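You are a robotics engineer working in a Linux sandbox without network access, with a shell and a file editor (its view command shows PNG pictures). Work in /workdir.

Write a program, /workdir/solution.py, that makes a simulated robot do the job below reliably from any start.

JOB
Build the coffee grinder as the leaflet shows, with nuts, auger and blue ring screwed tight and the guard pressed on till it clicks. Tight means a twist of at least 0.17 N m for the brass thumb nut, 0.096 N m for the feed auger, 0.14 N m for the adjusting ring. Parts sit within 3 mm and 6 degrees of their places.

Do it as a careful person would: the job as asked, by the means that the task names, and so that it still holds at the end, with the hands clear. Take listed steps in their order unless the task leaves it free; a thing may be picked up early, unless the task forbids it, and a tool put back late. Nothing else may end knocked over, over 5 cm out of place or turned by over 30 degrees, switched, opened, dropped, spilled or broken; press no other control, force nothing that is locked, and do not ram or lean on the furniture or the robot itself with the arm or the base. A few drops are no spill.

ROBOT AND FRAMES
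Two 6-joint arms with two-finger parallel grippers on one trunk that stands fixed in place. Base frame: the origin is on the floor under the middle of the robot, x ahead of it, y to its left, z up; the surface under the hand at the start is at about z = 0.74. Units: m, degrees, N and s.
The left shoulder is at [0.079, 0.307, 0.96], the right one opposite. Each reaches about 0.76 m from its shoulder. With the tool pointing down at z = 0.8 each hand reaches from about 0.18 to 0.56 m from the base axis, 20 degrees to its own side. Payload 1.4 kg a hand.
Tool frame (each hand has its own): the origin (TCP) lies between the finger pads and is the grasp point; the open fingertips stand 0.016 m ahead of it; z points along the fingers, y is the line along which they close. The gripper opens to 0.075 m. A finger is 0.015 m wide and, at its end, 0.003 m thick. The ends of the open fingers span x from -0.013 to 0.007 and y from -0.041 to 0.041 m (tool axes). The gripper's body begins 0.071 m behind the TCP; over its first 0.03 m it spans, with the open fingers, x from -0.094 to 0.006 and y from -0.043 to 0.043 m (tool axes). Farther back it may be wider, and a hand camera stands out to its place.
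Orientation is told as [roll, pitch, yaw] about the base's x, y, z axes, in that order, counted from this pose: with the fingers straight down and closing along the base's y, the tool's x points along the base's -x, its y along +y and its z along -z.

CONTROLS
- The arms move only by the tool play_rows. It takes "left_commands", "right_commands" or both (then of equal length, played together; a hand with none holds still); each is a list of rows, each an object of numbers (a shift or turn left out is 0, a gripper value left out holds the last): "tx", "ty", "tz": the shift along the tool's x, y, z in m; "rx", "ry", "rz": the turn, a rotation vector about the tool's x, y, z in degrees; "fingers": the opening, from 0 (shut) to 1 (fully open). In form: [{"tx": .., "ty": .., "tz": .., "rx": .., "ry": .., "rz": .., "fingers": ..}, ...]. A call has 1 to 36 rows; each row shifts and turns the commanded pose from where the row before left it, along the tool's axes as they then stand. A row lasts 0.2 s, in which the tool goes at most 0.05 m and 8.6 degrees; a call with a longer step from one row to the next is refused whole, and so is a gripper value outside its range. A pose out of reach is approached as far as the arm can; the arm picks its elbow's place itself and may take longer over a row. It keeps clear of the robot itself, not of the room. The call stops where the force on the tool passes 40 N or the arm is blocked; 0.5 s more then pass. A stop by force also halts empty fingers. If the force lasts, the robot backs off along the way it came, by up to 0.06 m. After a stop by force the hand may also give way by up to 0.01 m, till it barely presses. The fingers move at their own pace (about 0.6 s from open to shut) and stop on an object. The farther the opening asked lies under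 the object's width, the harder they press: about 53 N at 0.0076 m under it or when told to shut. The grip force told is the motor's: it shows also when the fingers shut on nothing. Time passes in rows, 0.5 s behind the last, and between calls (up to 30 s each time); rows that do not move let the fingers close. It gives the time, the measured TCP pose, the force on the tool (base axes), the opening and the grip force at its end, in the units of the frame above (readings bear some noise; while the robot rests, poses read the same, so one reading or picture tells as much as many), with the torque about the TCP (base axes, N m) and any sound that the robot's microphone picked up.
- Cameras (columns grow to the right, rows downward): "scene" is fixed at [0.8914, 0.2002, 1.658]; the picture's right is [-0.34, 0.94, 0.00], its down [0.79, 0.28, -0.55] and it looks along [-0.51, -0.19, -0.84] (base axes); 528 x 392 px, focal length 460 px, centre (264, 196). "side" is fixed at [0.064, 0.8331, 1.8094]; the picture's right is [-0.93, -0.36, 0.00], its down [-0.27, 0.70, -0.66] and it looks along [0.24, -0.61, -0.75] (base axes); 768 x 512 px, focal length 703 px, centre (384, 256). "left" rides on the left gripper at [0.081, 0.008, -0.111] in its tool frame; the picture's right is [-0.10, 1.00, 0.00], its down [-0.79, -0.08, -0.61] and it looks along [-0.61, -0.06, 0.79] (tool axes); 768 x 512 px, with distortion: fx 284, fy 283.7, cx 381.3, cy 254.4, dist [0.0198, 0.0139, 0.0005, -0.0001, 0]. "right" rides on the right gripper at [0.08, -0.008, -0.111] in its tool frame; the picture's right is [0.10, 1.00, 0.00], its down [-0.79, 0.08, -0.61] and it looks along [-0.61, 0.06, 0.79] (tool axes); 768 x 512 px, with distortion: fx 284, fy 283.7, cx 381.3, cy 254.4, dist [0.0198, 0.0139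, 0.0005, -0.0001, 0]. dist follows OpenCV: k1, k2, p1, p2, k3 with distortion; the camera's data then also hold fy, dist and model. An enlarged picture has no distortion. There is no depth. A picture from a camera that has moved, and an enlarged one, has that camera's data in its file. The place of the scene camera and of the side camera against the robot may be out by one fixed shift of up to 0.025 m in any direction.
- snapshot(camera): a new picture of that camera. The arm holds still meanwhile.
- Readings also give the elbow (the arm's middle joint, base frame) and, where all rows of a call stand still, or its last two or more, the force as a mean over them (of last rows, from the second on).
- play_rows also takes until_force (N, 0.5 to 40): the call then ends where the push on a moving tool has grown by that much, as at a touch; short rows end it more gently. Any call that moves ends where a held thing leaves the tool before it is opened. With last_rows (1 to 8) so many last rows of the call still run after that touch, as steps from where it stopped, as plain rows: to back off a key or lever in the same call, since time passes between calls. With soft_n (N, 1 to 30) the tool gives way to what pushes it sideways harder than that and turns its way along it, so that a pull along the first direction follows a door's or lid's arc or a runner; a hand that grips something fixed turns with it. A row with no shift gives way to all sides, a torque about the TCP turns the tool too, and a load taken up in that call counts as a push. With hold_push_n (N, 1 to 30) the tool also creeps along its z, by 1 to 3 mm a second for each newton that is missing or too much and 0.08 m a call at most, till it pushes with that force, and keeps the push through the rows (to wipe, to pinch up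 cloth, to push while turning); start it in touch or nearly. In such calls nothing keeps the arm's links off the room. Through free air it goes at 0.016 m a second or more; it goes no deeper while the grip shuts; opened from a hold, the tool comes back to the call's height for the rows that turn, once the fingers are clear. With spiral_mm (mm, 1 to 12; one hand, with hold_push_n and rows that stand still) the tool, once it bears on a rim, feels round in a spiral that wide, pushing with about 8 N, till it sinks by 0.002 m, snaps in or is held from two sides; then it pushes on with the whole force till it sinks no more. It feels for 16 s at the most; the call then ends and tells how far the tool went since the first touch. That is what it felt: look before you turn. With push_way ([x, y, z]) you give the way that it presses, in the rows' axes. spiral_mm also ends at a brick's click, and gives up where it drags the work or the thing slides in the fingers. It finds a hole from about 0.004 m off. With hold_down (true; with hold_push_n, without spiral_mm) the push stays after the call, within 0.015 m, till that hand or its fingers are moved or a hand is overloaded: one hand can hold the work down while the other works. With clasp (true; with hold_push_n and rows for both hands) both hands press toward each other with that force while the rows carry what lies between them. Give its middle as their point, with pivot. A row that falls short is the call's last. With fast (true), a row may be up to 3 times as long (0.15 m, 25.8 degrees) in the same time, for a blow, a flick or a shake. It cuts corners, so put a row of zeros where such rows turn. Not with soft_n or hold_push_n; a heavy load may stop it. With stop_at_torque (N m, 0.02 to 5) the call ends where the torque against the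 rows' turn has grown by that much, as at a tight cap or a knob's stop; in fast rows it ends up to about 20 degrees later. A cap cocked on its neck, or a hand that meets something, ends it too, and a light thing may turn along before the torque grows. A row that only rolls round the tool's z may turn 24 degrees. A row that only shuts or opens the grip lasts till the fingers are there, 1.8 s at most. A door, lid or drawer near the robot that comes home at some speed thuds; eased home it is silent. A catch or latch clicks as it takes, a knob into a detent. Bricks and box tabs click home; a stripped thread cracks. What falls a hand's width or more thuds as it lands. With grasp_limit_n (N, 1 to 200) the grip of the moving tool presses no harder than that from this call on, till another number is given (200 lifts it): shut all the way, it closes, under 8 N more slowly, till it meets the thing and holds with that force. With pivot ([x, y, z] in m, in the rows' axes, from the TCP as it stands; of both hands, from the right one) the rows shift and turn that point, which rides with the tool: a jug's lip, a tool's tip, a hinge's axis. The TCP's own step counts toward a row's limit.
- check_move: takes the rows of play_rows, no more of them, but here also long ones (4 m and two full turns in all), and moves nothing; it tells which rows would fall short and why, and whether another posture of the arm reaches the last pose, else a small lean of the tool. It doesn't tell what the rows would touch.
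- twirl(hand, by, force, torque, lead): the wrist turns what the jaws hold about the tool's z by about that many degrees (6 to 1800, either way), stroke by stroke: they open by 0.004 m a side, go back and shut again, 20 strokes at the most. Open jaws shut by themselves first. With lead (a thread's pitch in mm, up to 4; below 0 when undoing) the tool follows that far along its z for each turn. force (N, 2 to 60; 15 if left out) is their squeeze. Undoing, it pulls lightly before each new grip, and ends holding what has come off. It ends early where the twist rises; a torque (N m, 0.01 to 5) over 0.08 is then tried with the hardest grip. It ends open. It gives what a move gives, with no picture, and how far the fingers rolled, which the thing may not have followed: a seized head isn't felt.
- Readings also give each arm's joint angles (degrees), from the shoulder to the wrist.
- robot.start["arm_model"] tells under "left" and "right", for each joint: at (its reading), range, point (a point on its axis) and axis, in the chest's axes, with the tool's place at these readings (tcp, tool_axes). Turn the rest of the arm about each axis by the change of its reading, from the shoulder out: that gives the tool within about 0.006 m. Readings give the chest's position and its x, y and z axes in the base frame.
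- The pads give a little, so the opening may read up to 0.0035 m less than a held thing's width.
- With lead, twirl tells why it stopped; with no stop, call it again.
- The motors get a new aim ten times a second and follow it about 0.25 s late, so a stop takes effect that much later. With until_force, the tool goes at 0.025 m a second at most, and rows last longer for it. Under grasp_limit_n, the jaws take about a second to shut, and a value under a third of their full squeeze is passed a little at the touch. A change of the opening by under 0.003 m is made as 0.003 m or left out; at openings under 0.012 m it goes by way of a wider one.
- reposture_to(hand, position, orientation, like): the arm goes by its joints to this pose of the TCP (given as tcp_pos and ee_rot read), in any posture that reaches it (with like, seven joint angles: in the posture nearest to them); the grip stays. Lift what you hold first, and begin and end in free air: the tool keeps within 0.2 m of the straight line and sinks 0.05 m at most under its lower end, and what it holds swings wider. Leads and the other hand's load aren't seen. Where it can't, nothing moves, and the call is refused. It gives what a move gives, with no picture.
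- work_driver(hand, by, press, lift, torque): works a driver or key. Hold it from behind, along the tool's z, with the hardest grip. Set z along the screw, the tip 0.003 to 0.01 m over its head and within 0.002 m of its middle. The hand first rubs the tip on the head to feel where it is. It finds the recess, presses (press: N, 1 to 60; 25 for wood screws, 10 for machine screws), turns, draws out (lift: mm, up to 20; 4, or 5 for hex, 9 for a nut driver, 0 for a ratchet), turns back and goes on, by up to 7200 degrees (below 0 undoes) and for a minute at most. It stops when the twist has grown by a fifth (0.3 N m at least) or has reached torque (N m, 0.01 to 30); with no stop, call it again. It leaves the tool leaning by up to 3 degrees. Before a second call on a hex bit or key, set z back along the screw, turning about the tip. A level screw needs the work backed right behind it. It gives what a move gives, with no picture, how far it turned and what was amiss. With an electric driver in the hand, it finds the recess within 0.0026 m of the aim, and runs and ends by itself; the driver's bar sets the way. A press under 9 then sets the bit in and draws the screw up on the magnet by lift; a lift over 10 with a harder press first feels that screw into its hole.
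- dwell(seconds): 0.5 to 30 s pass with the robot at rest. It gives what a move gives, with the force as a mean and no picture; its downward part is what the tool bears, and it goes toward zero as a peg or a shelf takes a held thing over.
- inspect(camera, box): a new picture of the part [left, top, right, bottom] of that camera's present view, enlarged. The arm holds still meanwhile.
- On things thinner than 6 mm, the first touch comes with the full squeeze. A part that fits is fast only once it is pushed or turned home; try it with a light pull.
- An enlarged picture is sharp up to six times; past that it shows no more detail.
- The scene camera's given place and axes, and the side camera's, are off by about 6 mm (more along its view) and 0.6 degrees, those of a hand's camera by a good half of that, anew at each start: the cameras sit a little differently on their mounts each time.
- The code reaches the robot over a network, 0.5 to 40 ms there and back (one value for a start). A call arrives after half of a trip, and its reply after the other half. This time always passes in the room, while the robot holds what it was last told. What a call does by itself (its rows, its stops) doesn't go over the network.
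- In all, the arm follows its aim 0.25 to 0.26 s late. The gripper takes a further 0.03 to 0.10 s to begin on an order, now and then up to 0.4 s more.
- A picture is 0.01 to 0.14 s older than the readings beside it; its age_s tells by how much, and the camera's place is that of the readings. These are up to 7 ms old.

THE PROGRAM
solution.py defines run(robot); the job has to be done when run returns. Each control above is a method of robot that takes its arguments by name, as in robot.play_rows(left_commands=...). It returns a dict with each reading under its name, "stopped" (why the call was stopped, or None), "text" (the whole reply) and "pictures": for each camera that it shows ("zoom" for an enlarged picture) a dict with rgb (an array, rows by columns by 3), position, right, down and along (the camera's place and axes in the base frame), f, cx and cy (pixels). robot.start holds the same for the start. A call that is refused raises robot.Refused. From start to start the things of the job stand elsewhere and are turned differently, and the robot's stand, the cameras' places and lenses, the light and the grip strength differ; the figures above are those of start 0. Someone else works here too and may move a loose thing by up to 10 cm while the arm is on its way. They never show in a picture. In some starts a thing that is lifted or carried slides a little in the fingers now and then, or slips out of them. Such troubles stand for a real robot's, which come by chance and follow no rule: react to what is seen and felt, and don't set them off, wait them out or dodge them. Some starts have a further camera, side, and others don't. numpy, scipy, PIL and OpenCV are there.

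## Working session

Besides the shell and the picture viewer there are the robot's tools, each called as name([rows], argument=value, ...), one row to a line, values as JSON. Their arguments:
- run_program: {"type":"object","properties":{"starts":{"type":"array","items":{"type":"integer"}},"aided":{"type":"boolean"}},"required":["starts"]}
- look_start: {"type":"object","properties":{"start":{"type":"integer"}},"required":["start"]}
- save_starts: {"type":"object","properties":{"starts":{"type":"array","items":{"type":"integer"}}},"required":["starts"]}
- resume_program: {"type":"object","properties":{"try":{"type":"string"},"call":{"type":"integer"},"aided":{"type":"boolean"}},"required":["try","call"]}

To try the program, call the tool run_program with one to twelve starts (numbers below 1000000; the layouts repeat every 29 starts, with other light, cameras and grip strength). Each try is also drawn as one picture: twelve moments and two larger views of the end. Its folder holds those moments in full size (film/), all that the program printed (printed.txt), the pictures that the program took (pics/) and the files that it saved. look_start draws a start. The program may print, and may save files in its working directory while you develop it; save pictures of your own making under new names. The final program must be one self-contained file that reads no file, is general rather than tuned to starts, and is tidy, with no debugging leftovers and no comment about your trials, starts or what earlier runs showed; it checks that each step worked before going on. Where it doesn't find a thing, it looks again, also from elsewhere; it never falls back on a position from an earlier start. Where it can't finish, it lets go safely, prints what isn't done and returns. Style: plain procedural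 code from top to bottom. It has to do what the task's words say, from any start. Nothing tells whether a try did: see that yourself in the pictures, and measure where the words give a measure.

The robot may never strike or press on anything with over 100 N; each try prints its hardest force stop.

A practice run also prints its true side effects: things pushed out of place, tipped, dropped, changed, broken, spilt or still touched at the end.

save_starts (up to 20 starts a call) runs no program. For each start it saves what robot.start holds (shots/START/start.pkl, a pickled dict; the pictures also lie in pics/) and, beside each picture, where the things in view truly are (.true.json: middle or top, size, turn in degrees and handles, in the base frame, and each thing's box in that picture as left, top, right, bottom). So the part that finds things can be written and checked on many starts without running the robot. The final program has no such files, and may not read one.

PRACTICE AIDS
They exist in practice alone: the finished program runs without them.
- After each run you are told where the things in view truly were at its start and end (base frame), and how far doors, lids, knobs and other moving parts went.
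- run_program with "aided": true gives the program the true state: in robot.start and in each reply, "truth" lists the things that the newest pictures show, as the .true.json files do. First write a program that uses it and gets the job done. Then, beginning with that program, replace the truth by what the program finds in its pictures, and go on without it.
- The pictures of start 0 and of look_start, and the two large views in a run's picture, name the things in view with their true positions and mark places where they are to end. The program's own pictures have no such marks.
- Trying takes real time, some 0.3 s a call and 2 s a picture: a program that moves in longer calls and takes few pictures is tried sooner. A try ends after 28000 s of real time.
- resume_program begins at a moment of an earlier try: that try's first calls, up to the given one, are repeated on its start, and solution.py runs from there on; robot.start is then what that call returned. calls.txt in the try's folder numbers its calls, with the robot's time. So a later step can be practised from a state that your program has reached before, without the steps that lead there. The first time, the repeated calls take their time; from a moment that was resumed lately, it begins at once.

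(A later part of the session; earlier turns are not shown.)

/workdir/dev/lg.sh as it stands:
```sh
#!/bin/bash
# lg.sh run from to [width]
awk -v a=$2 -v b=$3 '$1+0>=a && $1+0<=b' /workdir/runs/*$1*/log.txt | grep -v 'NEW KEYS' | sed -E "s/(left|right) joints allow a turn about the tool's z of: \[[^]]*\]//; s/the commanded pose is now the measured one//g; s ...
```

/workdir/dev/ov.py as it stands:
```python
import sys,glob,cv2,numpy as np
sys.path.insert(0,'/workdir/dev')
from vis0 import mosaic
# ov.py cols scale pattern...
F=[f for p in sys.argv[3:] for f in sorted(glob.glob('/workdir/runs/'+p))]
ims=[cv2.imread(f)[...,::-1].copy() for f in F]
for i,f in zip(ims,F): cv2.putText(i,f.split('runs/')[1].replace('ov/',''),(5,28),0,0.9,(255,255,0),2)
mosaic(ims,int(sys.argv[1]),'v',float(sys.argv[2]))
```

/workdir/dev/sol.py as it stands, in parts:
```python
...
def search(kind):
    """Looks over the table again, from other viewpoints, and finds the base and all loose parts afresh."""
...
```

View /workdir/pics/v.png

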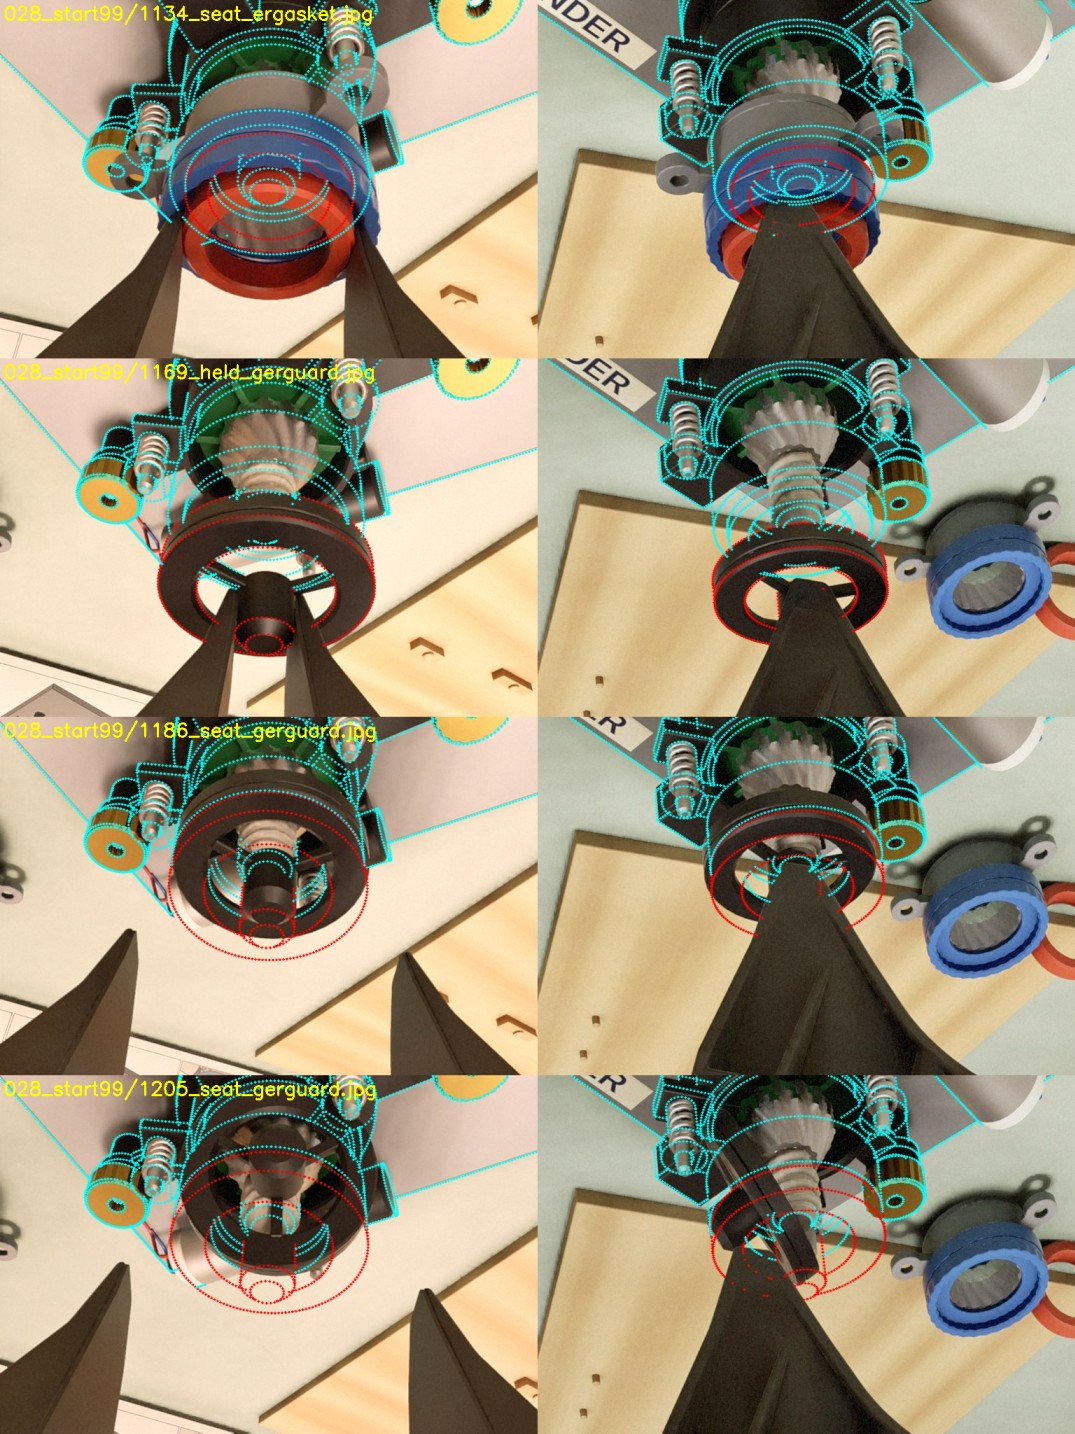

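```bash
cd /workdir; for s in 90 91 97 101 99 106 108 109; do echo "== $s"; awk '/take hopper gasket/{p=1} /study finger guard/{p=0} p' runs/028_start$s/log.txt | grep -v settle | grep -v 'NEW KEYS' | sed -E 's/ t[0-9]+ r[0-9]+ / /; s/  +/ /g' | cut -c1-150 | head -22; done; grep -n -A8 '^1128\|^ *1128' runs/028_start99/calls.txt | cut -c1-200 | head -12
```

```text
== 90
1066 take hopper gasket r c2.6 [l14 r0 y-1]->[l14 r0 y0] stop 2 w49 g[ 2. -0. 21.] to [412 22 844]
1078 held 0.70 views [0.57 0.62] grasp change [-1. 0.4 1.4] [ 0.13 -0.24 -0.7 ] base [-0.4 0.1 1.5] tilt 0.4 spin -0.1
1083 sink 10.7 went [-1.3 -1.4 -9. ] F [-0.1 -1.5 1.4] T [-0.02 0. -0.01] open 42.2 grip 1
1083 entered True [-0.1 -0.4 0.8] entry 5.5
1086 let go at z 85.2 F [ 2. 1.2 -0.4] T [ 0. -0.01 -0.04] open 42.2 grip 1
1090 seated hopper gasket h -0.0 sc 0.23 [0.36 0.48] [ 0. -0.1 0.8] tilt 0.3 spin -120.3 | TRUE [-0.3 3.6] z 82-98 tilt 5 yaw -53
1093 seated hopper gasket h -0.0 sc 0.24 [0.48 0.46] [0.2 0.4 0.8] tilt 1.0 spin -120.3 | TRUE [-0.3 3.6] z 82-98 tilt 5 yaw -53
1093 CHECKPOINT hopper gasket cpu 233
== 91
1073 take hopper gasket r c2.9 [l15 r0 y0]->[l15 r0 y-2] stop 2 w49 g[ 2. 0. 21.] to [405 54 845]
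1085 held 0.75 views [0.6 0.61] grasp change [0.6 0.1 0.9] [ 0.67 -0.36 -0.9 ] base [-1. 0.1 0. ] tilt 0.1 spin 0.3
1090 sink 12.1 went [ -1.7 -1.9 -10.2] F [0.8 1. 0.5] T [-0.01 0. 0.01] open 43.3 grip 1
1090 entered True [-0.9 -1. 0.9] entry 5.5
1093 let go at z 84.6 F [-1.6 -0.3 -0.5] T [ 0.02 -0.05 -0.02] open 43.3 grip 2
1097 seated hopper gasket h 0.2 sc 0.71 [0.53 0.59] [-0.1 -0.2 1.2] tilt 0.6 spin 120.0 | TRUE [ 0.1 -1. ] z 85-95 tilt 0 yaw 129
1097 CHECKPOINT hopper gasket cpu 223
== 97
1177 take hopper gasket r c3.1 [l15 r0 y0]->[l15 r0 y2] stop 2 w49 g[ 2. -0. 21.] to [449 -4 843]
1191 held 0.78 views [0.65 0.68] grasp change [0.7 0.3 0.1] [-0.15 0.26 -1.16] base [-0.1 0.4 -1.2] tilt 0.2 spin 0.2
1197 sink 10.4 went [-1.4 -1.1 -6.8] F [-1.3 -1.4 1.8] T [-0.02 0.01 -0.02] open 42.3 grip 1
1200 held 0.71 views [0.63 0.67] grasp change [-0.3 -0.1 -0.4] [ 0.2 1.95 -1. ] base [-1.6 -0.4 1.2] tilt 0.4 spin -0.3
1200 entered True [-1. -0.5 2. ] entry 5.5
1203 let go at z 84.8 F [1.1 2.2 0.3] T [-0.03 0.01 0.06] open 42.3 grip 1
1207 seated hopper gasket h 0.5 sc 0.69 [0.58 0.64] [0.9 0.2 1. ] tilt 0.9 spin -120.2 | TRUE [1.1 0.9] z 85-95 tilt 0 yaw 120
1207 CHECKPOINT hopper gasket cpu 211
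== 101
984 take hopper gasket r c1.5 [l5 r0 y1]->[l5 r0 y1] stop 0 w49 g[ 1. -0. 19.] to [363 -60 766]
998 let go at z 8.0 F [-0.2 0.4 0.3] T [-0.02 0.03 -0.06] open 43.0 grip 2
1004 study hopper gasket 0.69 moved [0.1 0.2 0.6] at [364.1 -59.8 753.6] tilt 0
1004 take hopper gasket l c2.2 [l10 r0 y2]->[l10 r0 y-1] stop 2 w49 g[ 1. -0. 21.] to [399 124 845]
1023 held 0.80 views [0.64 0.66] grasp change [-0.6 0.1 0.7] [ 0.23 -0.05 -0.51] base [-0.4 0.5 -0.4] tilt 0.4 spin 0.3
1025 sink 13.4 went [ -3.4 1.9 -12.9] F [-0.3 -0.3 0.3] T [-0.01 -0.01 0.01] open 43.2 grip 1
1025 entered True [-1. 0.4 -0.5] entry 5.5
1028 let go at z 85.7 F [ 1.8 -1.3 -1. ] T [0. 0.02 0.01] open 43.2 grip 1
1032 seated hopper gasket h 0.2 sc 0.68 [0.6 0.63] [ 0.3 -0.3 1.2] tilt 0.9 spin -120.0 | TRUE [ 0.9 -0.4] z 85-95 tilt 0 yaw -174
1032 CHECKPOINT hopper gasket cpu 182
== 99
1106 take hopper gasket r c3.2 [l20 r0 y-14]->[l20 r0 y-13] stop 2 w49 g[ 3. 0. 20.] to [494 -52 843]
1117 held 0.72 views [0.61 0.66] grasp change [-0.8 0.3 0.1] [-1.15 -0.09 -5.03] base [ 1.5 -0.8 -0.3] tilt 0.2 spin 0.1
1127 sink 11.3 went [-1.7 -1. -9. ] F [-0.7 -0.4 1.1] T [0. 0.02 0.02] open 42.2 grip 2
1127 entered True [0.2 0. 1.3] entry 5.5
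1130 let go at z 86.0 F [2.8 1.4 0.7] T [-0.04 -0.01 -0.07] open 42.2 grip 1
1134 seated hopper gasket h -1.0 sc 0.28 [0.43 0.45] [-0. 0.6 -0.7] tilt 0.9 spin 120.1 | TRUE [-1.6 -3.2] z 104-115 tilt 2 yaw -20
1134 CHECKPOINT hopper gasket cpu 205
== 106
1093 take hopper gasket r c1.7 [l4 r0 y-16]->[l5 r0 y15] stop 0 w49 g[ 1. 0. 19.] to [355 -4 758]
1107 let go at z 0.2 F [-1.6 -1.4 1.1] T [0. 0.02 0. ] open 42.9 grip 1
1113 study hopper gasket 0.77 moved [0.2 0.2 1. ] at [353.5 -6.3 746. ] tilt 1
1113 take hopper gasket l c2.1 [l9 r0 y-1]->[l10 r0 y-1] stop 2 w49 g[ 1. -0. 21.] to [403 106 844]
1126 held 0.73 views [0.57 0.67] grasp change [-1.1 0.1 -0. ] [ 0.37 0.23 -1.32] base [ 0.4 -0.1 -0.1] tilt 0.2 spin 0.1
1128 sink 10.9 went [-2.3 1.3 -9.1] F [-1.8 -0.1 1.5] T [0. 0. 0.01] open 42.2 grip 1
1128 entered True [-0.9 0.4 0.8] entry 5.5
1131 let go at z 86.5 F [ 2.6 -1.9 0.8] T [-0.03 0.03 -0.01] open 42.5 grip 1
1135 seated hopper gasket h 0.5 sc 0.26 [0.39 0.49] [ 0.3 -0.4 1.6] tilt 1.2 spin 120.3 | TRUE [-3.1 0.4] z 108-119 tilt 1 yaw -2
1135 CHECKPOINT hopper gasket cpu 202
== 108
1219 take hopper gasket r c3.7 [l25 r0 y-16]->[l25 r0 y-15] stop 2 w49 g[ 4. 0. 20.] to [437 50 843]
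1232 held 0.70 views [0.63 0.62] grasp change [ 0. 0.3 -0.1] [ 0.03 -0.2 -1.96] base [0. 1.1 0.1] tilt 0.2 spin -0.1
1237 sink 10.2 went [-1.1 -1.2 -8.1] F [-0.9 -1.5 0.4] T [-0.04 0.01 -0.03] open 42.0 grip 1
1237 entered True [-0.7 -0.5 1.1] entry 5.5
1240 let go at z 85.3 F [2.1 0.4 0.2] T [-0.03 0.02 0.06] open 42.0 grip 1
1244 seated hopper gasket h -0.9 sc 0.23 [0.38 0.48] [-0.9 -0.9 -0.2] tilt 1.4 spin 120.2 | TRUE [-4.1 -2.9] z 102-114 tilt 2 yaw -62
1247 seated hopper gasket h -0.1 sc 0.15 [0.29 0.44] [-0.9 -0.8 0.6] tilt 0.8 spin 120.2 | TRUE [-22.9 2.8] z 125-141 tilt 7 yaw -91
1250 seated hopper gasket h 0.0 sc 0.16 [0.43 0.47] [-0.9 -0.7 0.7] tilt 0.8 spin 120.2 | TRUE [ 2.2 -22.1] z 125-142 tilt 7 yaw 9
1250 FAILED the hopper gasket isn't on its place @ confirm<put_on<fit_part
1255 study hopper gasket -0.03 moved [ -4.6 -11. -84.4] at [437.5 41.2 745.1] tilt 0
1271 !! None right joints allow a turn about the tool's z of: [100.0, -140.0] heard: thud, thud
1298 SEARCH hopper gasket hopper gasket [ 440 -186 751] t0 r0.23; finger guard [ 619 -291 759] t0 r0.52;
1302 study hopper gasket 0.78 moved [0.3 0.9 1.7] at [ 440.6 -186. 753.1] tilt 1
1302 take hopper gasket r c3.8 [l25 r0 y17]->[l25 r0 y-15] stop 2 w49 g[ 4. 0. 20.] to [438 49 842]
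1315 held 0.72 views [0.41 0.5 ] grasp change [-0.6 0.2 3.1] [-0.17 0.16 -3.19] base [-1.4 1. 1. ] tilt 0.6 spin 0.2
1318 sink 11.1 went [ -1.6 -1.7 -10.3] F [-0.9 -1.1 0.5] T [-0.01 -0.02 0. ] open 45.3 grip 18
1318 entered True [-0.6 -0.3 -0.2] entry 5.5
1321 let go at z 83.7 F [ 0.4 -0.6 -0.5] T [-0.03 0. -0.04] open 48.0 grip 10
1325 seated hopper gasket h 0.6 sc 0.16 [0.45 0.47] [-0.8 -0.5 1.2] tilt 1.1 spin 120.2 | TRUE [-1. 0.] z 49-59 tilt 180 yaw -171
1328 seated hopper gasket h 0.4 sc 0.14 [0.42 0.47] [-0.7 -0.5 1. ] tilt 0.9 spin 120.2 | TRUE [-1. 0.] z 49-59 tilt 180 yaw -171
1331 seated hopper gasket h 0.6 sc 0.14 [0.5 0.46] [-0.8 -0.7 1.3] tilt 0.7 spin 120.2 | TRUE [-1. 0.] z 49-59 tilt 180 yaw -171
1331 FAILED the hopper gasket isn't on its place @ confirm<put_on<fit_part
== 109
1322 take hopper gasket r c3.9 [l25 r0 y2]->[l25 r0 y-2] stop 0 w49 g[ 4. 0. 20.] to [447 -54 759]
1339 let go at z 0.1 F [0.3 0.9 1. ] T [-0.01 0. -0.05] open 42.3 grip 1
1345 study hopper gasket 0.79 moved [-1.4 -0.4 1.1] at [450.5 -52.7 746.1] tilt 0
1345 take hopper gasket l c3.4 [l19 r0 y17]->[l20 r0 y18] stop 2 w49 g[ 3. 0. 20.] to [493 53 844]
1361 held 0.15 views [0.62 0.63] grasp change [ 2.9 0.4 -5.6] [-1.46 0.44 0.58] base [ 0.6 0.4 -0.6] tilt 0.1 spin -0.1
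1366 sink 11.7 went [-1.9 0.9 -8.9] F [-3. 0.8 1.8] T [ 0.05 -0.05 0.03] open 43.4 grip 0
1369 held 0.32 views [0.6 0.6] grasp change [1.3 0.2 0.5] [ 1.06 -1.53 -0.15] base [ 0.3 -0.1 0.2] tilt 0.1 spin 0.1
1369 entered True [-1.8 0.9 1. ] entry 5.5
1372 let go at z 87.6 F [-1.5 1.2 -0.2] T [-0.01 0. 0.01] open 43.4 grip 0
1376 seated hopper gasket h 0.7 sc 0.31 [0.62 0.65] [-0.1 -0.7 1.4] tilt 0.4 spin 0.0 | TRUE [ -27.9 -113.4] z 0-10 tilt 0 yaw 133
1376 CHECKPOINT hopper gasket cpu 212
1128:1128 1607.0 s play_rows
1129-1129 1608.1 s play_rows
1130-1130 1613.6 s play_rows
1131-1131 1614.8 s play_rows
1132-1132 1620.3 s play_rows
1133-1133 1620.3 s inspect
1134-1134 1620.4 s inspect
1135-1135 1625.6 s play_rows
1136-1136 1625.6 s inspect
```

```bash
cd /workdir; for s in 90 91 100 106 108 109; do echo "== $s"; grep -v settle runs/028_start$s/log.txt | grep -v 'NEW KEYS' | grep -B3 -A4 'left the tool\|thud' | grep -v CHECKP | sed -E "s/(left|right) joints allow a turn about the tool's z of: \[[^]]*\]//; s/ r[0-9]+ / /; s/  +/ /g" | cut -c1-150 | head -40; done
```

```text
== 90
76 t126 study drive gear 0.68 moved [ 0.5 -0.2 0.3] at [385.2 205.1 758.1] tilt 0
76 t126 take drive gear l c2.9 [l9 r0 y-1]->[l9 r0 y-1] stop 0 w20 g[ 3. 0. 26.] to [417 19 782]
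84 t136 shut F [0.8 0.8 2.8] T [-0.03 0.01 0. ] open 17.9 grip 17
85 t136 !! stopped in row 3 (left hand): the held thing left the tool; the commanded pose is now the measured one stopped in row 3 (left hand): the he
87 t140 FAILED the left arm stopped: stopped in row 3 (left hand): the held thing left the tool; the commanded pose is now the measured one @ send<fol
89 t142 let go at z 38.4 F [-0.8 -0.1 -0.1] T [-0.01 0.01 -0.05] open 0.0 grip 45
96 t150 study drive gear 0.70 moved [ 0.7 -0.3 0.6] at [387. 205.2 757.9] tilt 0
96 t150 take drive gear l c2.9 [l9 r0 y25]->[l9 r0 y-1] stop 0 w20 g[ 3. 0. 26.] to [417 19 782]
103 t159 shut F [-0.7 -0.3 3.4] T [ 0.08 -0.03 0.01] open 19.1 grip 17
== 91
1101 t1602 study finger guard 0.68 moved [ 0.6 0.1 -0.7] at [ 571.8 -302.4 759.9] tilt 0
1101 t1602 take finger guard r c1.8 [l19 r0 y-1]->[l20 r0 y-1] stop 0 w16 g[ 5. -0. 24.] to [405 54 855]
1111 t1613 shut F [ 1.8 -0.5 -0.6] T [ 0. 0.04 -0.02] open 14.8 grip 19
1113 t1614 !! stopped in row 7 (right hand): the held thing left the tool; the commanded pose is now the measured one stopped in row 7 (right hand): t
1115 t1618 FAILED the right arm stopped: stopped in row 7 (right hand): the held thing left the tool; the commanded pose is now the measured one @ sen
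1117 t1620 let go at z 74.6 F [ 0.5 -0.2 0.3] T [-0.02 -0.03 0. ] open 0.0 grip 39
1124 t1628 study finger guard -0.20 moved [ 0.2 -9.9 -0. ] at [ 523.3 -108.8 759.8] tilt 7
1166 t1684 SEARCH finger guard finger guard [ 557 -203 761] t0 r0.65;
1170 t1698 study finger guard 0.72 moved [ 0.6 0.6 -1.2] at [ 558.2 -203. 760. ] tilt 0
== 100
201 t314 study brass thumb nut 0.62 moved [ 1.5 -0. 0.5] at [414.1 227.7 748. ] tilt 0
201 t314 take brass thumb nut l c1.0 [l4 r0 y0]->[l5 r0 y1] stop 0 w24 g[ 1. 0. 18.] to [389 113 789]
208 t323 shut F [-1. 1. 1.3] T [-0.04 -0.04 0.02] open 22.7 grip 19
209 t323 !! stopped in row 3 (left hand): the held thing left the tool; the commanded pose is now the measured one stopped in row 3 (left hand): the h
210 t325 !! stopped (left hand): the held thing left the tool; the commanded pose is now the measured one stopped (left hand): the held thing left the
212 t327 FAILED the left arm stopped: stopped in row 3 (left hand): the held thing left the tool; the commanded pose is now the measured one @ send<fo
214 t329 let go at z 29.2 F [-0.1 -1.2 -0.5] T [-0.05 0.02 -0.04] open 0.0 grip 12
221 t337 study brass thumb nut 0.22 moved [ -2.3 -10.5 4.8] at [413.7 215.5 752.3] tilt 90
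263 t388 SEARCH brass thumb nut brass thumb nut [407 206 752] t91 r0.53; brass thumb nut [ 275 -118 751] t91 r0.51; finger guard [ 501 -198 759] t0 r0
267 t405 study brass thumb nut 0.68 moved [ 2.1 -0.5 -0.6] at [409.8 206.4 751.9] tilt 90
== 106
322 t531 shut F [-2. -0.4 0.2] T [ 0.06 -0.13 0.04] open 23.5 grip 38
347 t553 tighten False steps [(np.float64(-0.9), 0.0), (np.float64(-0.6), 0.06), (np.float64(-0.5), 0.0), (np.float64(-0.7), 0.02), (np.float64(-1.0),
348 t554 shut F [ 1.3 0.1 -0.6] T [ 0.02 -0.04 -0.01] open 23.5 grip 12
349 t554 !! stopped in row 16 (left hand): the held thing left the tool; the commanded pose is now the measured one stopped in row 16 (left hand): the
355 t564 seated brass thumb nut h 0.4 sc 0.63 [0.5 0.62] [ 0.3 -0.3 0.4] tilt 0.4 spin 0.0 | TRUE [68.2 0. ] z 32-47 tilt 0 yaw 72
358 t568 shut F [-0.1 0.5 -0.5] T [ 0.04 -0.24 -0.06] open 23.1 grip 39
367 t576 tighten True steps [(np.float64(-0.3), 0.0), (np.float64(-0.7), 0.06), (np.float64(-1.6), 0.17), (np.float64(-1.8), 0.19), (np.float64(-1.9),
371 t578 seated brass thumb nut h 0.5 sc 0.65 [0.61 0.63] [ 0.3 -0.3 0.5] tilt 0.4 spin -0.0 | TRUE [68.2 0. ] z 32-47 tilt 0 yaw 70
--
1041 t1527 shut F [ 1.3 0.1 -0.4] T [-0.04 -0.03 -0.02] open 58.3 grip 39
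1070 t1552 tighten False steps [(np.float64(-0.9), 0.05), (np.float64(-1.2), 0.07), (np.float64(-0.9), 0.08), (np.float64(-1.0), 0.04), (np.float64(-0
1071 t1554 shut F [ 1.5 -0.2 -0.4] T [-0.03 0.02 -0.04] open 59.2 grip 5
1072 t1554 !! stopped in row 12 (left hand): the held thing left the tool; the commanded pose is now the measured one stopped in row 12 (left hand): t
1073 t1557 !! stopped (left hand): the held thing left the tool; the commanded pose is now the measured one stopped (left hand): the held thing left t
1079 t1563 seated adjusting ring h 0.3 sc 0.66 [0.51 0.56] [-0.1 -0. 0.9] tilt 0.1 spin 120.3 | TRUE [-1. -0.2] z 74-90 tilt 0 yaw -65
1081 t1568 shut F [-0.8 0.6 -0.4] T [0.01 0.04 0.04] open 58.5 grip 38
1084 t1571 tighten True steps [(np.float64(-2.1), 0.4)]
1088 t1573 seated adjusting ring h 0.4 sc 0.68 [0.52 0.56] [ 0.2 -0.4 1. ] tilt 0.2 spin 120.3 | TRUE [0. 0.] z 74-90 tilt 0 yaw -66
--
1139 t1660 study finger guard 0.75 moved [ 1. -0.5 -0.2] at [ 545.3 -193.1 759.6] tilt 0
1139 t1660 take finger guard r c2.6 [l25 r0 y1]->[l24 r0 y0] stop 0 w16 g[ 7. -0. 23.] to [404 101 855]
1149 t1672 shut F [ 0.3 -0.2 0.2] T [ 0.02 -0.01 -0.01] open 15.0 grip 16
1151 t1673 !! stopped in row 1 (right hand): the held thing left the tool; the commanded pose is now the measured one stopped in row 1 (right hand): t
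1153 t1675 FAILED the left arm stopped: stopped in row 1 (right hand): the held thing left the tool; the commanded pose is now the measured one @ send
1155 t1678 let go at z 35.7 F [ 0. -0.4 0.6] T [ 0.01 -0.01 -0.01] open 0.0 grip 44
1162 t1685 study finger guard 0.75 moved [-0.1 -0.6 -0.3] at [ 544.8 -192.5 759.5] tilt 0
1162 t1685 take finger guard r c2.7 [l24 r0 y-23]->[l24 r0 y0] stop 0 w16 g[ 7. 0. 23.] to [404 101 855]
1169 t1694 shut F [-0.1 1. 1.8] T [ 0.01 0.04 -0.02] open 15.0 grip 17
== 108
185 t281 study brass thumb nut 0.57 moved [ 1. 0.5 -0. ] at [ 387.3 -248.1 750.3] tilt 52
185 t281 take brass thumb nut r c5.8 [l26 r6 y-12]->[l-20 r0 y-74] stop 0 w24 g[-4. 0. 22.] to [415 -54 761]
192 t291 shut F [-0.1 0. 2.3] T [-0.05 0.05 -0.02] open 23.7 grip 16
193 t291 !! stopped in row 3 (right hand): the held thing left the tool; the commanded pose is now the measured one stopped in row 3 (right hand): the
195 t294 FAILED the right arm stopped: stopped in row 3 (right hand): the held thing left the tool; the commanded pose is now the measured one @ send<
197 t296 let go at z 35.3 F [ 0. -0.7 -0.7] T [-0.02 0.02 -0.02] open 0.0 grip 0
204 t303 study brass thumb nut 0.61 moved [-1. 4.1 1.3] at [ 523.4 -372. 750.8] tilt 90
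204 t303 take brass thumb nut r c16.2 [l-29 r10 y-66]->[l45 r0 y0] stop 0 w24 g[ 9. -0. 18.] to [404 -57 758]
215 t317 shut F [-3.5 1.8 0.5] T [ 0.02 -0.02 -0.03] open 23.4 grip 16
--
334 t529 shut F [ 0.6 -0.1 0.5] T [-0.13 -0.06 0. ] open 22.5 grip 36
359 t550 tighten False steps [(np.float64(-0.9), 0.01), (np.float64(-0.4), 0.01), (np.float64(-0.7), 0.04), (np.float64(-0.8), 0.03), (np.float64(-0.6
360 t551 shut F [-1.5 1.3 0.3] T [-0.02 -0.07 -0.04] open 22.8 grip 7
361 t551 !! stopped in row 17 (left hand): the held thing left the tool; the commanded pose is now the measured one stopped in row 17 (left hand): the
367 t561 seated brass thumb nut h 0.4 sc 0.59 [0.56 0.61] [ 0.4 -0.3 0.4] tilt 1.1 spin -0.0 | TRUE [68.1 0.6] z 32-47 tilt 0 yaw -12
370 t565 shut F [-1.3 0.8 0.2] T [-0.03 -0.05 0.05] open 22.2 grip 36
395 t586 tighten False steps [(np.float64(-0.4), 0.06), (np.float64(-0.8), 0.04), (np.float64(-0.7), 0.03), (np.float64(-0.8), 0.06), (np.float64(-0.5
396 t588 shut F [ 2.6 -1.1 2.5] T [ 0.01 0.02 -0.01] open 23.4 grip 11
--
1084 t1497 study ring burr 0.69 moved [-0.5 0.4 0.6] at [595.7 428.7 759.9] tilt 0
1084 t1497 take ring burr l c3.1 [l25 r0 y-1]->[l25 r0 y0] stop 11 w43 g[ 8. -0. 25.] to [438 55 823]
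1095 t1509 shut F [ 0.7 -0.2 -0.1] T [-0.02 0.01 -0.02] open 42.0 grip 17
1097 t1510 !! stopped in row 1 (left hand): the held thing left the tool; the commanded pose is now the measured one stopped in row 1 (left hand): the
1099 t1514 FAILED the right arm stopped: stopped in row 1 (left hand): the held thing left the tool; the commanded pose is now the measured one @ send
1101 t1516 let go at z 37.7 F [2.6 1. 0.8] T [0.01 0.01 0.03] open 0.3 grip 0
1108 t1523 study ring burr 0.71 moved [-7. -3.2 -0.9] at [587.3 424.8 759.1] tilt 1
1108 t1523 take ring burr l c3.0 [l20 r0 y20]->[l20 r0 y0] stop 12 w43 g[ 6. 0. 25.] to [438 54 823]
1115 t1532 shut F [1.8 0.1 1.3] T [-0.03 0.02 0.01] open 42.0 grip 16
--
1193 t1656 shut F [ 0.5 -0.7 1.6] T [-0.01 0.03 -0.03] open 58.5 grip 7
1194 t1662 stroke False F [ 2.3 -0.4 0.4] T [0.03 0.09 0.04] open 58.2 grip 6 -192
1198 t1669 shut F [ 0.7 -0.1 -0.2] T [-0.05 0.03 0. ] open 58.2 grip 10
1199 t1669 !! stopped in row 20 (left hand): the held thing left the tool; the commanded pose is now the measured one stopped in row 20 (left hand): t
1201 t1678 stroke True F [ 0.3 0.7 -0.3] T [ 0.03 0.03 -0.01] open 51.6 grip 4 -191
1205 t1682 seated adjusting ring h 0.3 sc 0.67 [0.43 0.51] [-0.8 -0.4 0.7] tilt 0.4 spin 120.2 | TRUE [-1. 1.] z 74-90 tilt 0 yaw 24
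1207 t1688 shut F [ 0.1 -0.1 0.1] T [ 0. 0. -0.01] open 57.9 grip 36
1210 t1691 tighten True steps [(np.float64(-1.9), 0.37)]
--
1250 t1755 seated hopper gasket h 0.0 sc 0.16 [0.43 0.47] [-0.9 -0.7 0.7] tilt 0.8 spin 120.2 | TRUE [ 2.2 -22.1] z 125-142 tilt 7 yaw 9
1250 t1755 FAILED the hopper gasket isn't on its place @ confirm<put_on<fit_part
== 109
179 t274 study brass thumb nut 0.68 moved [-1.6 -0.9 1.1] at [434.7 -52.1 748.6] tilt 0
179 t274 take brass thumb nut l c3.5 [l24 r0 y1]->[l25 r0 y2] stop 0 w24 g[ 4. 0. 20.] to [561 41 790]
190 t290 shut F [ 0.7 -0.6 0.1] T [ 0. -0.01 -0.03] open 23.8 grip 20
191 t290 !! stopped in row 3 (left hand): the held thing left the tool; the commanded pose is now the measured one stopped in row 3 (left hand): the h
193 t293 FAILED the left arm stopped: stopped in row 3 (left hand): the held thing left the tool; the commanded pose is now the measured one @ send<fo
195 t295 let go at z 34.4 F [-0.4 -0.7 0. ] T [-0.03 0. 0.04] open 0.0 grip 0
203 t306 study brass thumb nut 0.65 moved [-4.5 5.5 1. ] at [431.7 -49.2 748.5] tilt 0
203 t306 take brass thumb nut l c3.7 [l24 r0 y25]->[l25 r0 y2] stop 0 w24 g[ 4. -0. 20.] to [561 41 790]
211 t319 shut F [-1. 2. 0.4] T [ 0.01 -0.03 -0.02] open 24.1 grip 20
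--
688 t1012 shut F [ 0.3 -0.6 2. ] T [ 0.02 -0.04 -0.03] open 23.8 grip 36
724 t1042 tighten False steps [(np.float64(-1.4), 0.11), (np.float64(-1.3), 0.12), (np.float64(-1.3), 0.13), (np.float64(-1.5), 0.13), (np.float64(-1.
725 t1044 shut F [-1.7 1.6 0.9] T [ 0. -0.05 0.01] open 23.1 grip 5
726 t1044 !! stopped in row 12 (left hand): the held thing left the tool; the commanded pose is now the measured one stopped in row 12 (left hand): th
732 t1052 seated brass thumb nut h -0.4 sc 0.67 [0.47 0.57] [-0.2 -0.1 -0.4] tilt 1.0 spin 0.0 | TRUE [-67.3 0.2] z 32-47 tilt 0 yaw -41
733 t1054 shut F [-0.5 0.7 1.2] T [ 0.04 0.04 -0.05] open 23.4 grip 36
765 t1080 tighten False steps [(np.float64(-1.0), 0.04), (np.float64(-1.3), 0.1), (np.float64(-1.1), 0.07), (np.float64(-1.2), 0.15), (np.float64(-1.1
766 t1082 shut F [-0.7 0.2 0.1] T [ 0.03 -0.04 -0.01] open 23.1 grip 6
767 t1082 !! stopped in row 17 (left hand): the held thing left the tool; the commanded pose is now the measured one stopped in row 17 (left hand): th
773 t1092 seated brass thumb nut h -0.6 sc 0.66 [0.49 0.6 ] [-0.2 -0.1 -0.6] tilt 0.9 spin 0.0 | TRUE [-67.3 0.2] z 32-47 tilt 0 yaw -87
774 t1094 shut F [-0.6 0.8 0.1] T [ 0.02 0.01 -0.05] open 23.8 grip 37
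786 t1104 tighten True steps [(np.float64(-1.3), 0.15), (np.float64(-1.1), 0.09), (np.float64(-1.2), 0.04), (np.float64(-1.0), 0.04), (np.float64(-0.5
790 t1106 seated brass thumb nut h -0.2 sc 0.59 [0.57 0.55] [ 0. -0.4 -0.2] tilt 0.5 spin 0.0 | TRUE [-67.3 0.2] z 32-47 tilt 0 yaw -87
```

```bash
cd /workdir; cat > dev/st_sc.py <<'E'
import sys,re,glob,collections,numpy as np
S=collections.defaultdict(list);H=collections.defaultdict(list);V=[]
for pre in sys.argv[1:]:
  for f in sorted(glob.glob(f'/workdir/runs/{pre}*/log.txt')):
    cur=None
    for l in open(f):
        m=re.search(r' take (.*?) [lr] c',l)
        if m: cur=m[1]
        tag=f.split('start')[1].split('/')[0]+':'+l.split()[0]
        m=re.search(r'seated (.*?) h (\S+) sc (\S+) \[\s*(\S+)\s+(\S+?)\s*\]',l)
        if m: S[m[1]].append((float(m[3]),tag));V.append((float(m[4]),float(m[5]),tag))
        m=re.search(r' held (\S+) views \[\s*(\S+)\s+(\S+?)\s*\]',l)
        if m: H[cur].append((float(m[1]),tag));V.append((float(m[2]),float(m[3]),tag))
for name,D in (('seated',S),('held',H)):
    for k,v in D.items():
        v.sort();print(name,k,len(v),'med %.2f'%np.median([a for a,_ in v]),' '.join('%.2f(%s)'%x for x in v[:9] if x[0]<0.5))
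V.sort();print('own',[(a,t) for a,b,t in V[:22]]);V.sort(key=lambda v:v[1]);print('other',[(b,t) for a,b,t in V[:14]])
E
python3 dev/st_sc.py 028
```

```text
seated drive gear 12 med 0.62 
seated grinding chamber 12 med 0.62 
seated brass thumb nut 157 med 0.66 0.24(108:553) 0.37(112:238) 0.43(112:215)
seated felt washer 9 med 0.70 
seated paddle wheel 9 med 0.62 
seated cone burr 9 med 0.46 0.34(108:711) 0.34(90:565) 0.45(106:625) 0.45(91:578) 0.46(97:657) 0.46(99:681) 0.48(101:544) 0.49(109:880) 0.49(95:509)
seated feed auger 41 med 0.57 0.42(108:778) 0.42(91:645) 0.45(108:805) 0.45(108:885) 0.47(106:668) 0.47(90:686) 0.48(91:677) 0.49(108:784) 0.49(90:650)
seated short spring 24 med 0.65 0.47(108:925) 0.48(90:747) 0.49(106:795)
seated burr carrier 8 med 0.64 
seated ring burr 8 med 0.66 
seated adjusting ring 37 med 0.67 
seated hopper gasket 14 med 0.23 0.14(108:1328) 0.14(108:1331) 0.15(108:1247) 0.16(108:1250) 0.16(108:1325) 0.23(108:1244) 0.23(90:1090) 0.24(90:1093) 0.26(106:1135)
seated finger guard 20 med 0.64 0.15(99:1212) 0.16(99:1205) 0.16(99:1209) 0.24(99:1182) 0.25(99:1186)
held drive gear 12 med 0.67 
held grinding chamber 20 med 0.57 0.29(99:149) 0.31(99:167) 0.32(97:142) 0.32(99:164) 0.34(99:174) 0.42(99:177)
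held brass thumb nut 68 med 0.63 0.41(90:177) 0.49(112:486)
held felt washer 12 med 0.73 0.38(106:547) 0.47(99:596)
held paddle wheel 9 med 0.75 
held cone burr 15 med 0.52 0.38(109:868) 0.47(106:615) 0.48(90:550) 0.49(97:641)
held feed auger 22 med 0.56 0.44(91:596) 0.49(91:601)
held short spring 30 med 0.55 0.42(90:733) 0.43(109:1073) 0.44(101:782) 0.46(109:1028) 0.47(109:1031) 0.49(99:859) 0.49(99:897)
held burr carrier 8 med 0.62 
held ring burr 9 med 0.77 
held adjusting ring 16 med 0.68 
held hopper gasket 11 med 0.72 0.15(109:1361) 0.32(109:1369)
held finger guard 32 med 0.69 
own [(0.26, '112:238'), (0.29, '108:1247'), (0.29, '112:215'), (0.36, '90:1090'), (0.36, '91:1018'), (0.36, '100:392'), (0.37, '90:1122'), (0.38, '108:1244'), (0.38, '108:499'), (0.38, '97:1114'), (0.39, '106:1191'), (0.39, '106:1135'), (0.4, '99:1205'), (0.4, '108:520'), (0.41, '90:1142'), (0.41, '90:1045'), (0.41, '108:1315'), (0.41, '108:553'), (0.41, '99:553'), (0.42, '106:1175'), (0.42, '108:1328'), (0.42, '90:1112')]
other [(0.38, '90:1142'), (0.38, '90:1128'), (0.4, '106:1175'), (0.41, '90:1122'), (0.41, '99:1205'), (0.42, '99:1182'), (0.43, '99:1212'), (0.43, '99:1209'), (0.44, '108:1247'), (0.45, '99:1134'), (0.45, '99:1186'), (0.45, '90:535'), (0.45, '106:197'), (0.46, '106:1188')]
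```

```bash
cd /workdir; dev/lg.sh 028_start88 440 490 170 | grep -v settle | tail -14; echo; dev/lg.sh 028_start112 190 400 170 | grep -v settle | grep -v shut| head -60
```

```text
442 shut F [ 0.9 -0.4 -0.9] T [ 0.01 -0.01 0.01] open 24.3 grip 12
443 stroke False F [-1.3 0.3 0.2] T [0.02 0.04 0.07] open 24.3 grip 12 -208
446 shut F [0.1 1.2 1.1] T [-0.02 0.03 -0.02] open 23.3 grip 10
447 !! stopped in row 4 (left hand): the torque grew by the amount asked; stopped in row 4 (left hand): the torque grew by the amount asked; 
449 stroke True F [ 0.1 0.4 -0.3] T [0.04 0.04 0 ] open 23.0 grip 8 -14
453 seated brass thumb nut h 0.8 sc 0.71 [0.61 0.66] [0 -0.1 0.8] tilt 0.6 spin -0.0 | TRUE [-68. -0.8] z 32-47 tilt 0 yaw 58
454 shut F [-2.8 3.7 0.4] T [-0.12 -0.14 -0.03] open 23.6 grip 40
479 tighten False steps [(np.float64(-0.8), 0.03), (np.float64(-1.1), -0.04), (np.float64(-0.5), 0.02), (np.float64(-1.0), 0.02), (np.float64(-0.5), 0.02), (np.float64(-0
480 shut F [-0.6 0.8 -0.6] T [0.05 0.06 0 ] open 23.6 grip 11
485 FAILED the base isn't where it was @ two_views<sight_seated<screw<fit_part

196 seated brass thumb nut h 4.2 sc 0.61 [0.47 0.6 ] [ 0 -0.3 4.2] tilt 0.0 spin 0.0 | TRUE [68. 0.4] z 36-51 tilt 0 yaw -120
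211 stroke False F [2. 0 2.1] T [0.03 0.05 0.04] open 22.8 grip 8 -193
215 seated brass thumb nut h 1.8 sc 0.43 [0.29 0.61] [0.3 0.2 1.8] tilt 0.1 spin -0.0 | TRUE [68. 0.4] z 33-48 tilt 0 yaw 150
218 stroke False F [2.5 0.9 0.2] T [-0.08 -0.04 0.04] open 24.6 grip 10 -194
222 stroke False F [ 4.2 1.1 -0.2] T [0.06 0.02 0.01] open 22.8 grip 7 -194
228 stroke False F [ 1.4 2. -0.9] T [ 0.02 -0.05 -0.01] open 24.0 grip 5 -193
232 !! stopped in row 8 (left hand): the torque grew by the amount asked; stopped in row 8 (left hand): the torque grew by the amount asked; 
234 stroke True F [0 0.7 0 ] T [-0.07 -0.02 0.05] open 24.3 grip 7 -48
238 seated brass thumb nut h 0.5 sc 0.37 [0.26 0.58] [ 0.1 -0.1 0.5] tilt 0.2 spin 0.0 | TRUE [68. 0.4] z 32-47 tilt 0 yaw -42
252 tighten True steps [(np.float64(-1.7), 0.17), (np.float64(-1.9), 0.17), (np.float64(-2.0), 0.22), (np.float64(-2.1), 0.23), (np.float64(-2.0), 0.28), (np.float64(-2.2
256 FAILED the base isn't where it was @ two_views<sight_seated<confirm<screw<fit_part
302 SEARCH grinder base finger guard [ 450 -223 760] t0 r0.64; burr carrier [ 488 -118 758] t0 r0.61; adjusting ring [399 -22 755] t0 r0.68; hopper gasket [ 403 -128 753]
306 study brass thumb nut 0.63 moved [0.4 1.3 0.8] at [ 308.7 -180.5 756.8] tilt 0
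306 take brass thumb nut l c2.8 [l19 r0 y-1]->[l20 r0 y-1] stop 0 w24 g[ 3. 0 18.] to [425 85 789]
323 held 0.61 views [0.58 0.58] grasp change [-0.2 0.1 0.2] [ 0.32 -0.14 -0.26] base [0.3 0.2 1.4] tilt 0.6 spin -0.2
326 sink 11.2 went [ 0 0 -1.3] F [-0.9 1.4 5.7] T [ 0.01 0.02 -0.01] open 22.8 grip 18
329 held 0.63 views [0.6 0.59] grasp change [ 0 0.1 -0.1] [-0.09 0.08 0.09] base [-0.3 0.2 -0.1] tilt 0.1 spin -0.1
329 entered False [ 1.9 -1.2 15.2] entry 11.5
332 held 0.60 views [0.59 0.58] grasp change [-0.2 0 0.3] [-0.08 -0.28 0.07] base [0.5 0 0.2] tilt 0.1 spin 0.1
341 sink 13.8 went [-1.1 0.6 -4.1] F [-2.9 1.3 4.9] T [ 0.01 0.02 -0.02] open 22.8 grip 17
344 held 0.65 views [0.57 0.59] grasp change [ 0.3 0 -0.5] [ 0.16 0.38 -0.13] base [-0.6 0 -0.1] tilt 0.1 spin -0.1
344 entered False [ 2.3 -1.1 15.2] entry 11.5
347 held 0.62 views [0.6 0.57] grasp change [-0.4 -0.1 0.6] [-0.01 -0.19 0.02] base [0.8 0.2 0.2] tilt 0.1 spin 0.2
356 sink 12.2 went [-0.6 0.3 -2.9] F [-2.3 1.2 5. ] T [ 0.02 0.05 -0.01] open 22.8 grip 18
359 held 0.64 views [0.57 0.58] grasp change [ 0.4 0.1 -0.6] [ 0.01 0.34 -0.02] base [-1. 0.1 -0.3] tilt 0.0 spin -0.2
359 entered False [ 4.2 -2.3 15.1] entry 11.5
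362 held 0.64 views [0.6 0.57] grasp change [-0.2 0 0.3] [-0.05 -0.16 0.04] base [0.7 0.1 0.5] tilt 0.0 spin 0.1
364 sink 11.4 went [-0.5 0.3 -2. ] F [-0.9 0.2 5.6] T [ 0.03 0.02 -0.01] open 22.8 grip 17
367 held 0.63 views [0.63 0.59] grasp change [ 0.1 0 -0.1] [0 0.07 0.01] base [-0.2 -0.5 -0.7] tilt 0.1 spin 0.0
367 entered False [ 2.1 0 15.3] entry 11.5
370 held 0.61 views [0.63 0.58] grasp change [-0.1 0 0.1] [-0.05 -0.17 0.04] base [0.3 0.2 0.6] tilt 0.1 spin 0.0
380 sink 11.8 went [-0.4 0.6 -2.2] F [-2.2 0.9 6. ] T [0 0.01 0.03] open 22.8 grip 18
383 held 0.64 views [0.59 0.59] grasp change [ 0 0.1 -0.2] [ 0.06 -0.04 -0.06] base [-0.7 0 -0.5] tilt 0.1 spin 0.1
383 entered False [ 0.4 -1.2 15.3] entry 11.5
386 held 0.60 views [0.6 0.58] grasp change [-0.1 0 0.2] [-0.07 0.05 0.06] base [0.6 0.2 0.5] tilt 0.1 spin -0.0
388 sink 13.0 went [-1.5 0.8 -3.6] F [-2.3 1.6 5.8] T [-0.01 -0.02 0 ] open 22.8 grip 17
391 held 0.58 views [0.59 0.6 ] grasp change [ 0.1 0 -0.3] [ 0.04 -0.14 -0.03] base [-0.6 -0.1 -0.3] tilt 0.1 spin -0.1
391 entered False [ 0.9 -2.2 15.1] entry 11.5
392 FAILED the brass thumb nut doesn't go onto its place @ enter<put_on<fit_part
400 let go at z 6.3 F [-1.7 3. 1.2] T [0.01 0 0.02] open 22.8 grip 17
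```

```bash
cd /workdir; rm -f pics/v.png; python3 dev/ov.py 1 0.7 '028_start112/ov/196_*.jpg' '028_start112/ov/238_*.jpg' '028_start108/ov/553_*.jpg' '028_start108/ov/711_*.jpg'; cat src/34_fit.py
```

```text
# ---------------------------------------------------------------- fitting solids to pictures

def slopes_of(rgb):
    """The products xx, xy and yy of the colours' slopes."""
    tone = cv2.GaussianBlur(cv2.log(np.maximum(rgb, 0) + np.float32(25)), (0, 0), 0.8)
    gx, gy = cv2.Sobel(tone, -1, 1, 0, scale=0.125), cv2.Sobel(tone, -1, 0, 1, scale=0.125)
    return cv2.merge([cv2.transform(product, np.ones((1, 3))) for product in (gx * gx, gx * gy, gy * gy)])


def patch(view, centre, radius, grain):
    """The part of a picture round centre, at grain metres a pixel, with the slopes of its colours."""
    local = (centre - view.pose[:3, 3]) @ view.pose[:3, :3]
    if local[2] < 0.45 * norm(local):
        return None
    scale, middle = norm(local) / view.f / grain, pixels_of(view, centre)
    half = view.f * radius * norm(local) / local[2] ** 2 + 10 / scale
    low, high = np.int32(np.maximum(middle - half, 0)), np.int32(np.minimum(middle + half, view.rgb.shape[1::-1]))
    if np.any((high - low) * scale < 16):
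        return None
    rgb = cv2.resize(view.rgb[low[1]:high[1], low[0]:high[0]], None, fx=scale, fy=scale,
                     interpolation=cv2.INTER_AREA if scale < 1 else cv2.INTER_CUBIC)
    part = Record(pose=view.pose, dist=view.dist, f=view.f * scale, fy=view.fy * scale, rgb=rgb, slopes=slopes_of(rgb),
                  cx=(view.cx - low[0] + 0.5) * scale - 0.5, cy=(view.cy - low[1] + 0.5) * scale - 0.5)
    free = 1 - hand_shadow(view, part) if view.opening is not None else np.ones(rgb.shape[:2], np.uint8)
    part.free = cv2.erode(free, np.ones((5, 5), np.uint8), borderValue=0)
    return part


def sample(image, pixels):
    return cv2.remap(image, pixels.astype(np.float32), None, cv2.INTER_LINEAR)


def edge_strength(slopes, nx, ny):
    xx, xy, yy = cv2.split(slopes)
    across = np.abs(xx * (nx * nx) + xy * (2 * nx * ny) + yy * (ny * ny))
    return np.maximum(np.sqrt(across) - 0.6 * np.sqrt(np.abs(xx + yy - across)), 0)


def projected_edges(part, points, ways):
    pixels = pixels_of(part, points)
    normals = unit(pixels_of(part, points + ways * 0.1 * MM) - pixels)[:, ::-1] * [1, -1]
    return pixels, normals


def nearest_edges(part, pixels, normals, window):
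    """For each pixel: how far along its normal the likeliest edge lies, and how clear that is."""
    steps = np.arange(-np.ceil(2 * window) - 1, np.ceil(2 * window) + 2)
    line = pixels[:, None] + steps[:, None] * normals[:, None]
    strength = edge_strength(sample(part.slopes, line), *np.float32(normals.T[:, :, None]))
    before, here, after = strength[:, :-2], strength[:, 1:-1], strength[:, 2:]
    offset = steps[1:-1] + 0.5 * (after - before) / np.maximum(2 * here - before - after, 1e-6)
    clear = (here > before) * (here >= after) * here ** 2 / (here ** 2 + 0.02 ** 2)
    best = np.arange(len(line)), np.argmax(clear * here ** 0.25 * np.exp(-0.5 * (offset / window) ** 2), 1)
    return np.where(clear[best] > 0, offset[best], 0), clear[best]


def fit_level(solids, pose, parts, grain, spread, cover=(), slack=0.35 * MM, windows=(3, 2.2, 1.6, 1.2, 1)):
    """Moves the solids onto the edges in the patches. Each patch may be off by a small shift of its own."""
    start, size = pose, 6 + 2 * len(parts)
    cover = placed(cover, inverse(pose))
    lines = [outline(solids, carried(inverse(pose), part.pose[:3, 3]), 4 * grain, cover) for part in parts]
    shifts = np.array([part.shift for part in parts])
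    prior = np.concatenate([spread, np.full(size - 6, slack)]) ** -2.0
    for window in windows:
        state = np.concatenate([-pose_error(start, pose), shifts.ravel()])
        normal, pull, scores = np.diag(prior), -prior * state, []
        for k, (part, (points, ways)) in enumerate(zip(parts, lines)):
            levers = points @ pose[:3, :3].T
            points = levers + pose[:3, 3] + part.pose[:3, :2] @ shifts[k]
            pixels, normals = projected_edges(part, points, ways @ pose[:3, :3].T)
            seen = sample(part.free, pixels[None])[0] > 0 if len(pixels) else []
            if not np.any(seen):
                continue
            offset, clear = nearest_edges(part, pixels[seen], normals[seen], window)
            local = (points[seen] - part.pose[:3, 3]) @ part.pose[:3, :3]
            slope = np.column_stack([normals[seen], -(normals[seen] * local[:, :2]).sum(1) / local[:, 2]])
            slope *= part.f / local[:, 2:]
            way = slope @ part.pose[:3, :3].T
            rows = np.zeros((len(way), size))
            rows[:, :3], rows[:, 3:6], rows[:, 6 + 2 * k:8 + 2 * k] = way, cross(levers[seen], way), slope[:, :2]
            weight = clear / (1 + (offset / window) ** 2) ** 2 / (2 * window) ** 2
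            normal += rows.T * weight @ rows
            pull += rows.T @ (weight * offset)
            scores.append(clear * np.exp(-0.5 * offset ** 2))
        step = np.linalg.solve(normal, pull)
        pose, shifts = shifted(turned(pose, step[3:6], pose[:3, 3]), step[:3]), shifts + step[6:].reshape(-1, 2)
    counts = np.array([len(score) for score in scores] + [0])
    means = np.array([score.sum() / (len(score) + 3) for score in scores] + [0])
    weights = counts ** 0.3 + 1e-9
    return Record(pose=pose, score=np.average(np.sqrt(means), weights=weights) ** 2, count=counts.sum(), shifts=shifts)


def fit(solids, pose, views, radius, grains, spread, cover=(), slack=0.35 * MM, shifts=()):
    shifts = dict(shifts)
    found = Record(pose=pose, score=0.0, count=0, shifts=shifts)
    for grain in grains:
        parts = {k: patch(view, found.pose[:3, 3], radius, grain * MM) for k, view in enumerate(views)}
        parts = {k: part for k, part in parts.items() if part}
        for k, part in parts.items():
            part.shift = shifts.get(k, np.zeros(2))
        if parts:
            found = fit_level(solids, found.pose, list(parts.values()), grain * MM, spread, cover, slack)
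            shifts = found.shifts = dict(zip(parts, found.shifts))
    return found
```

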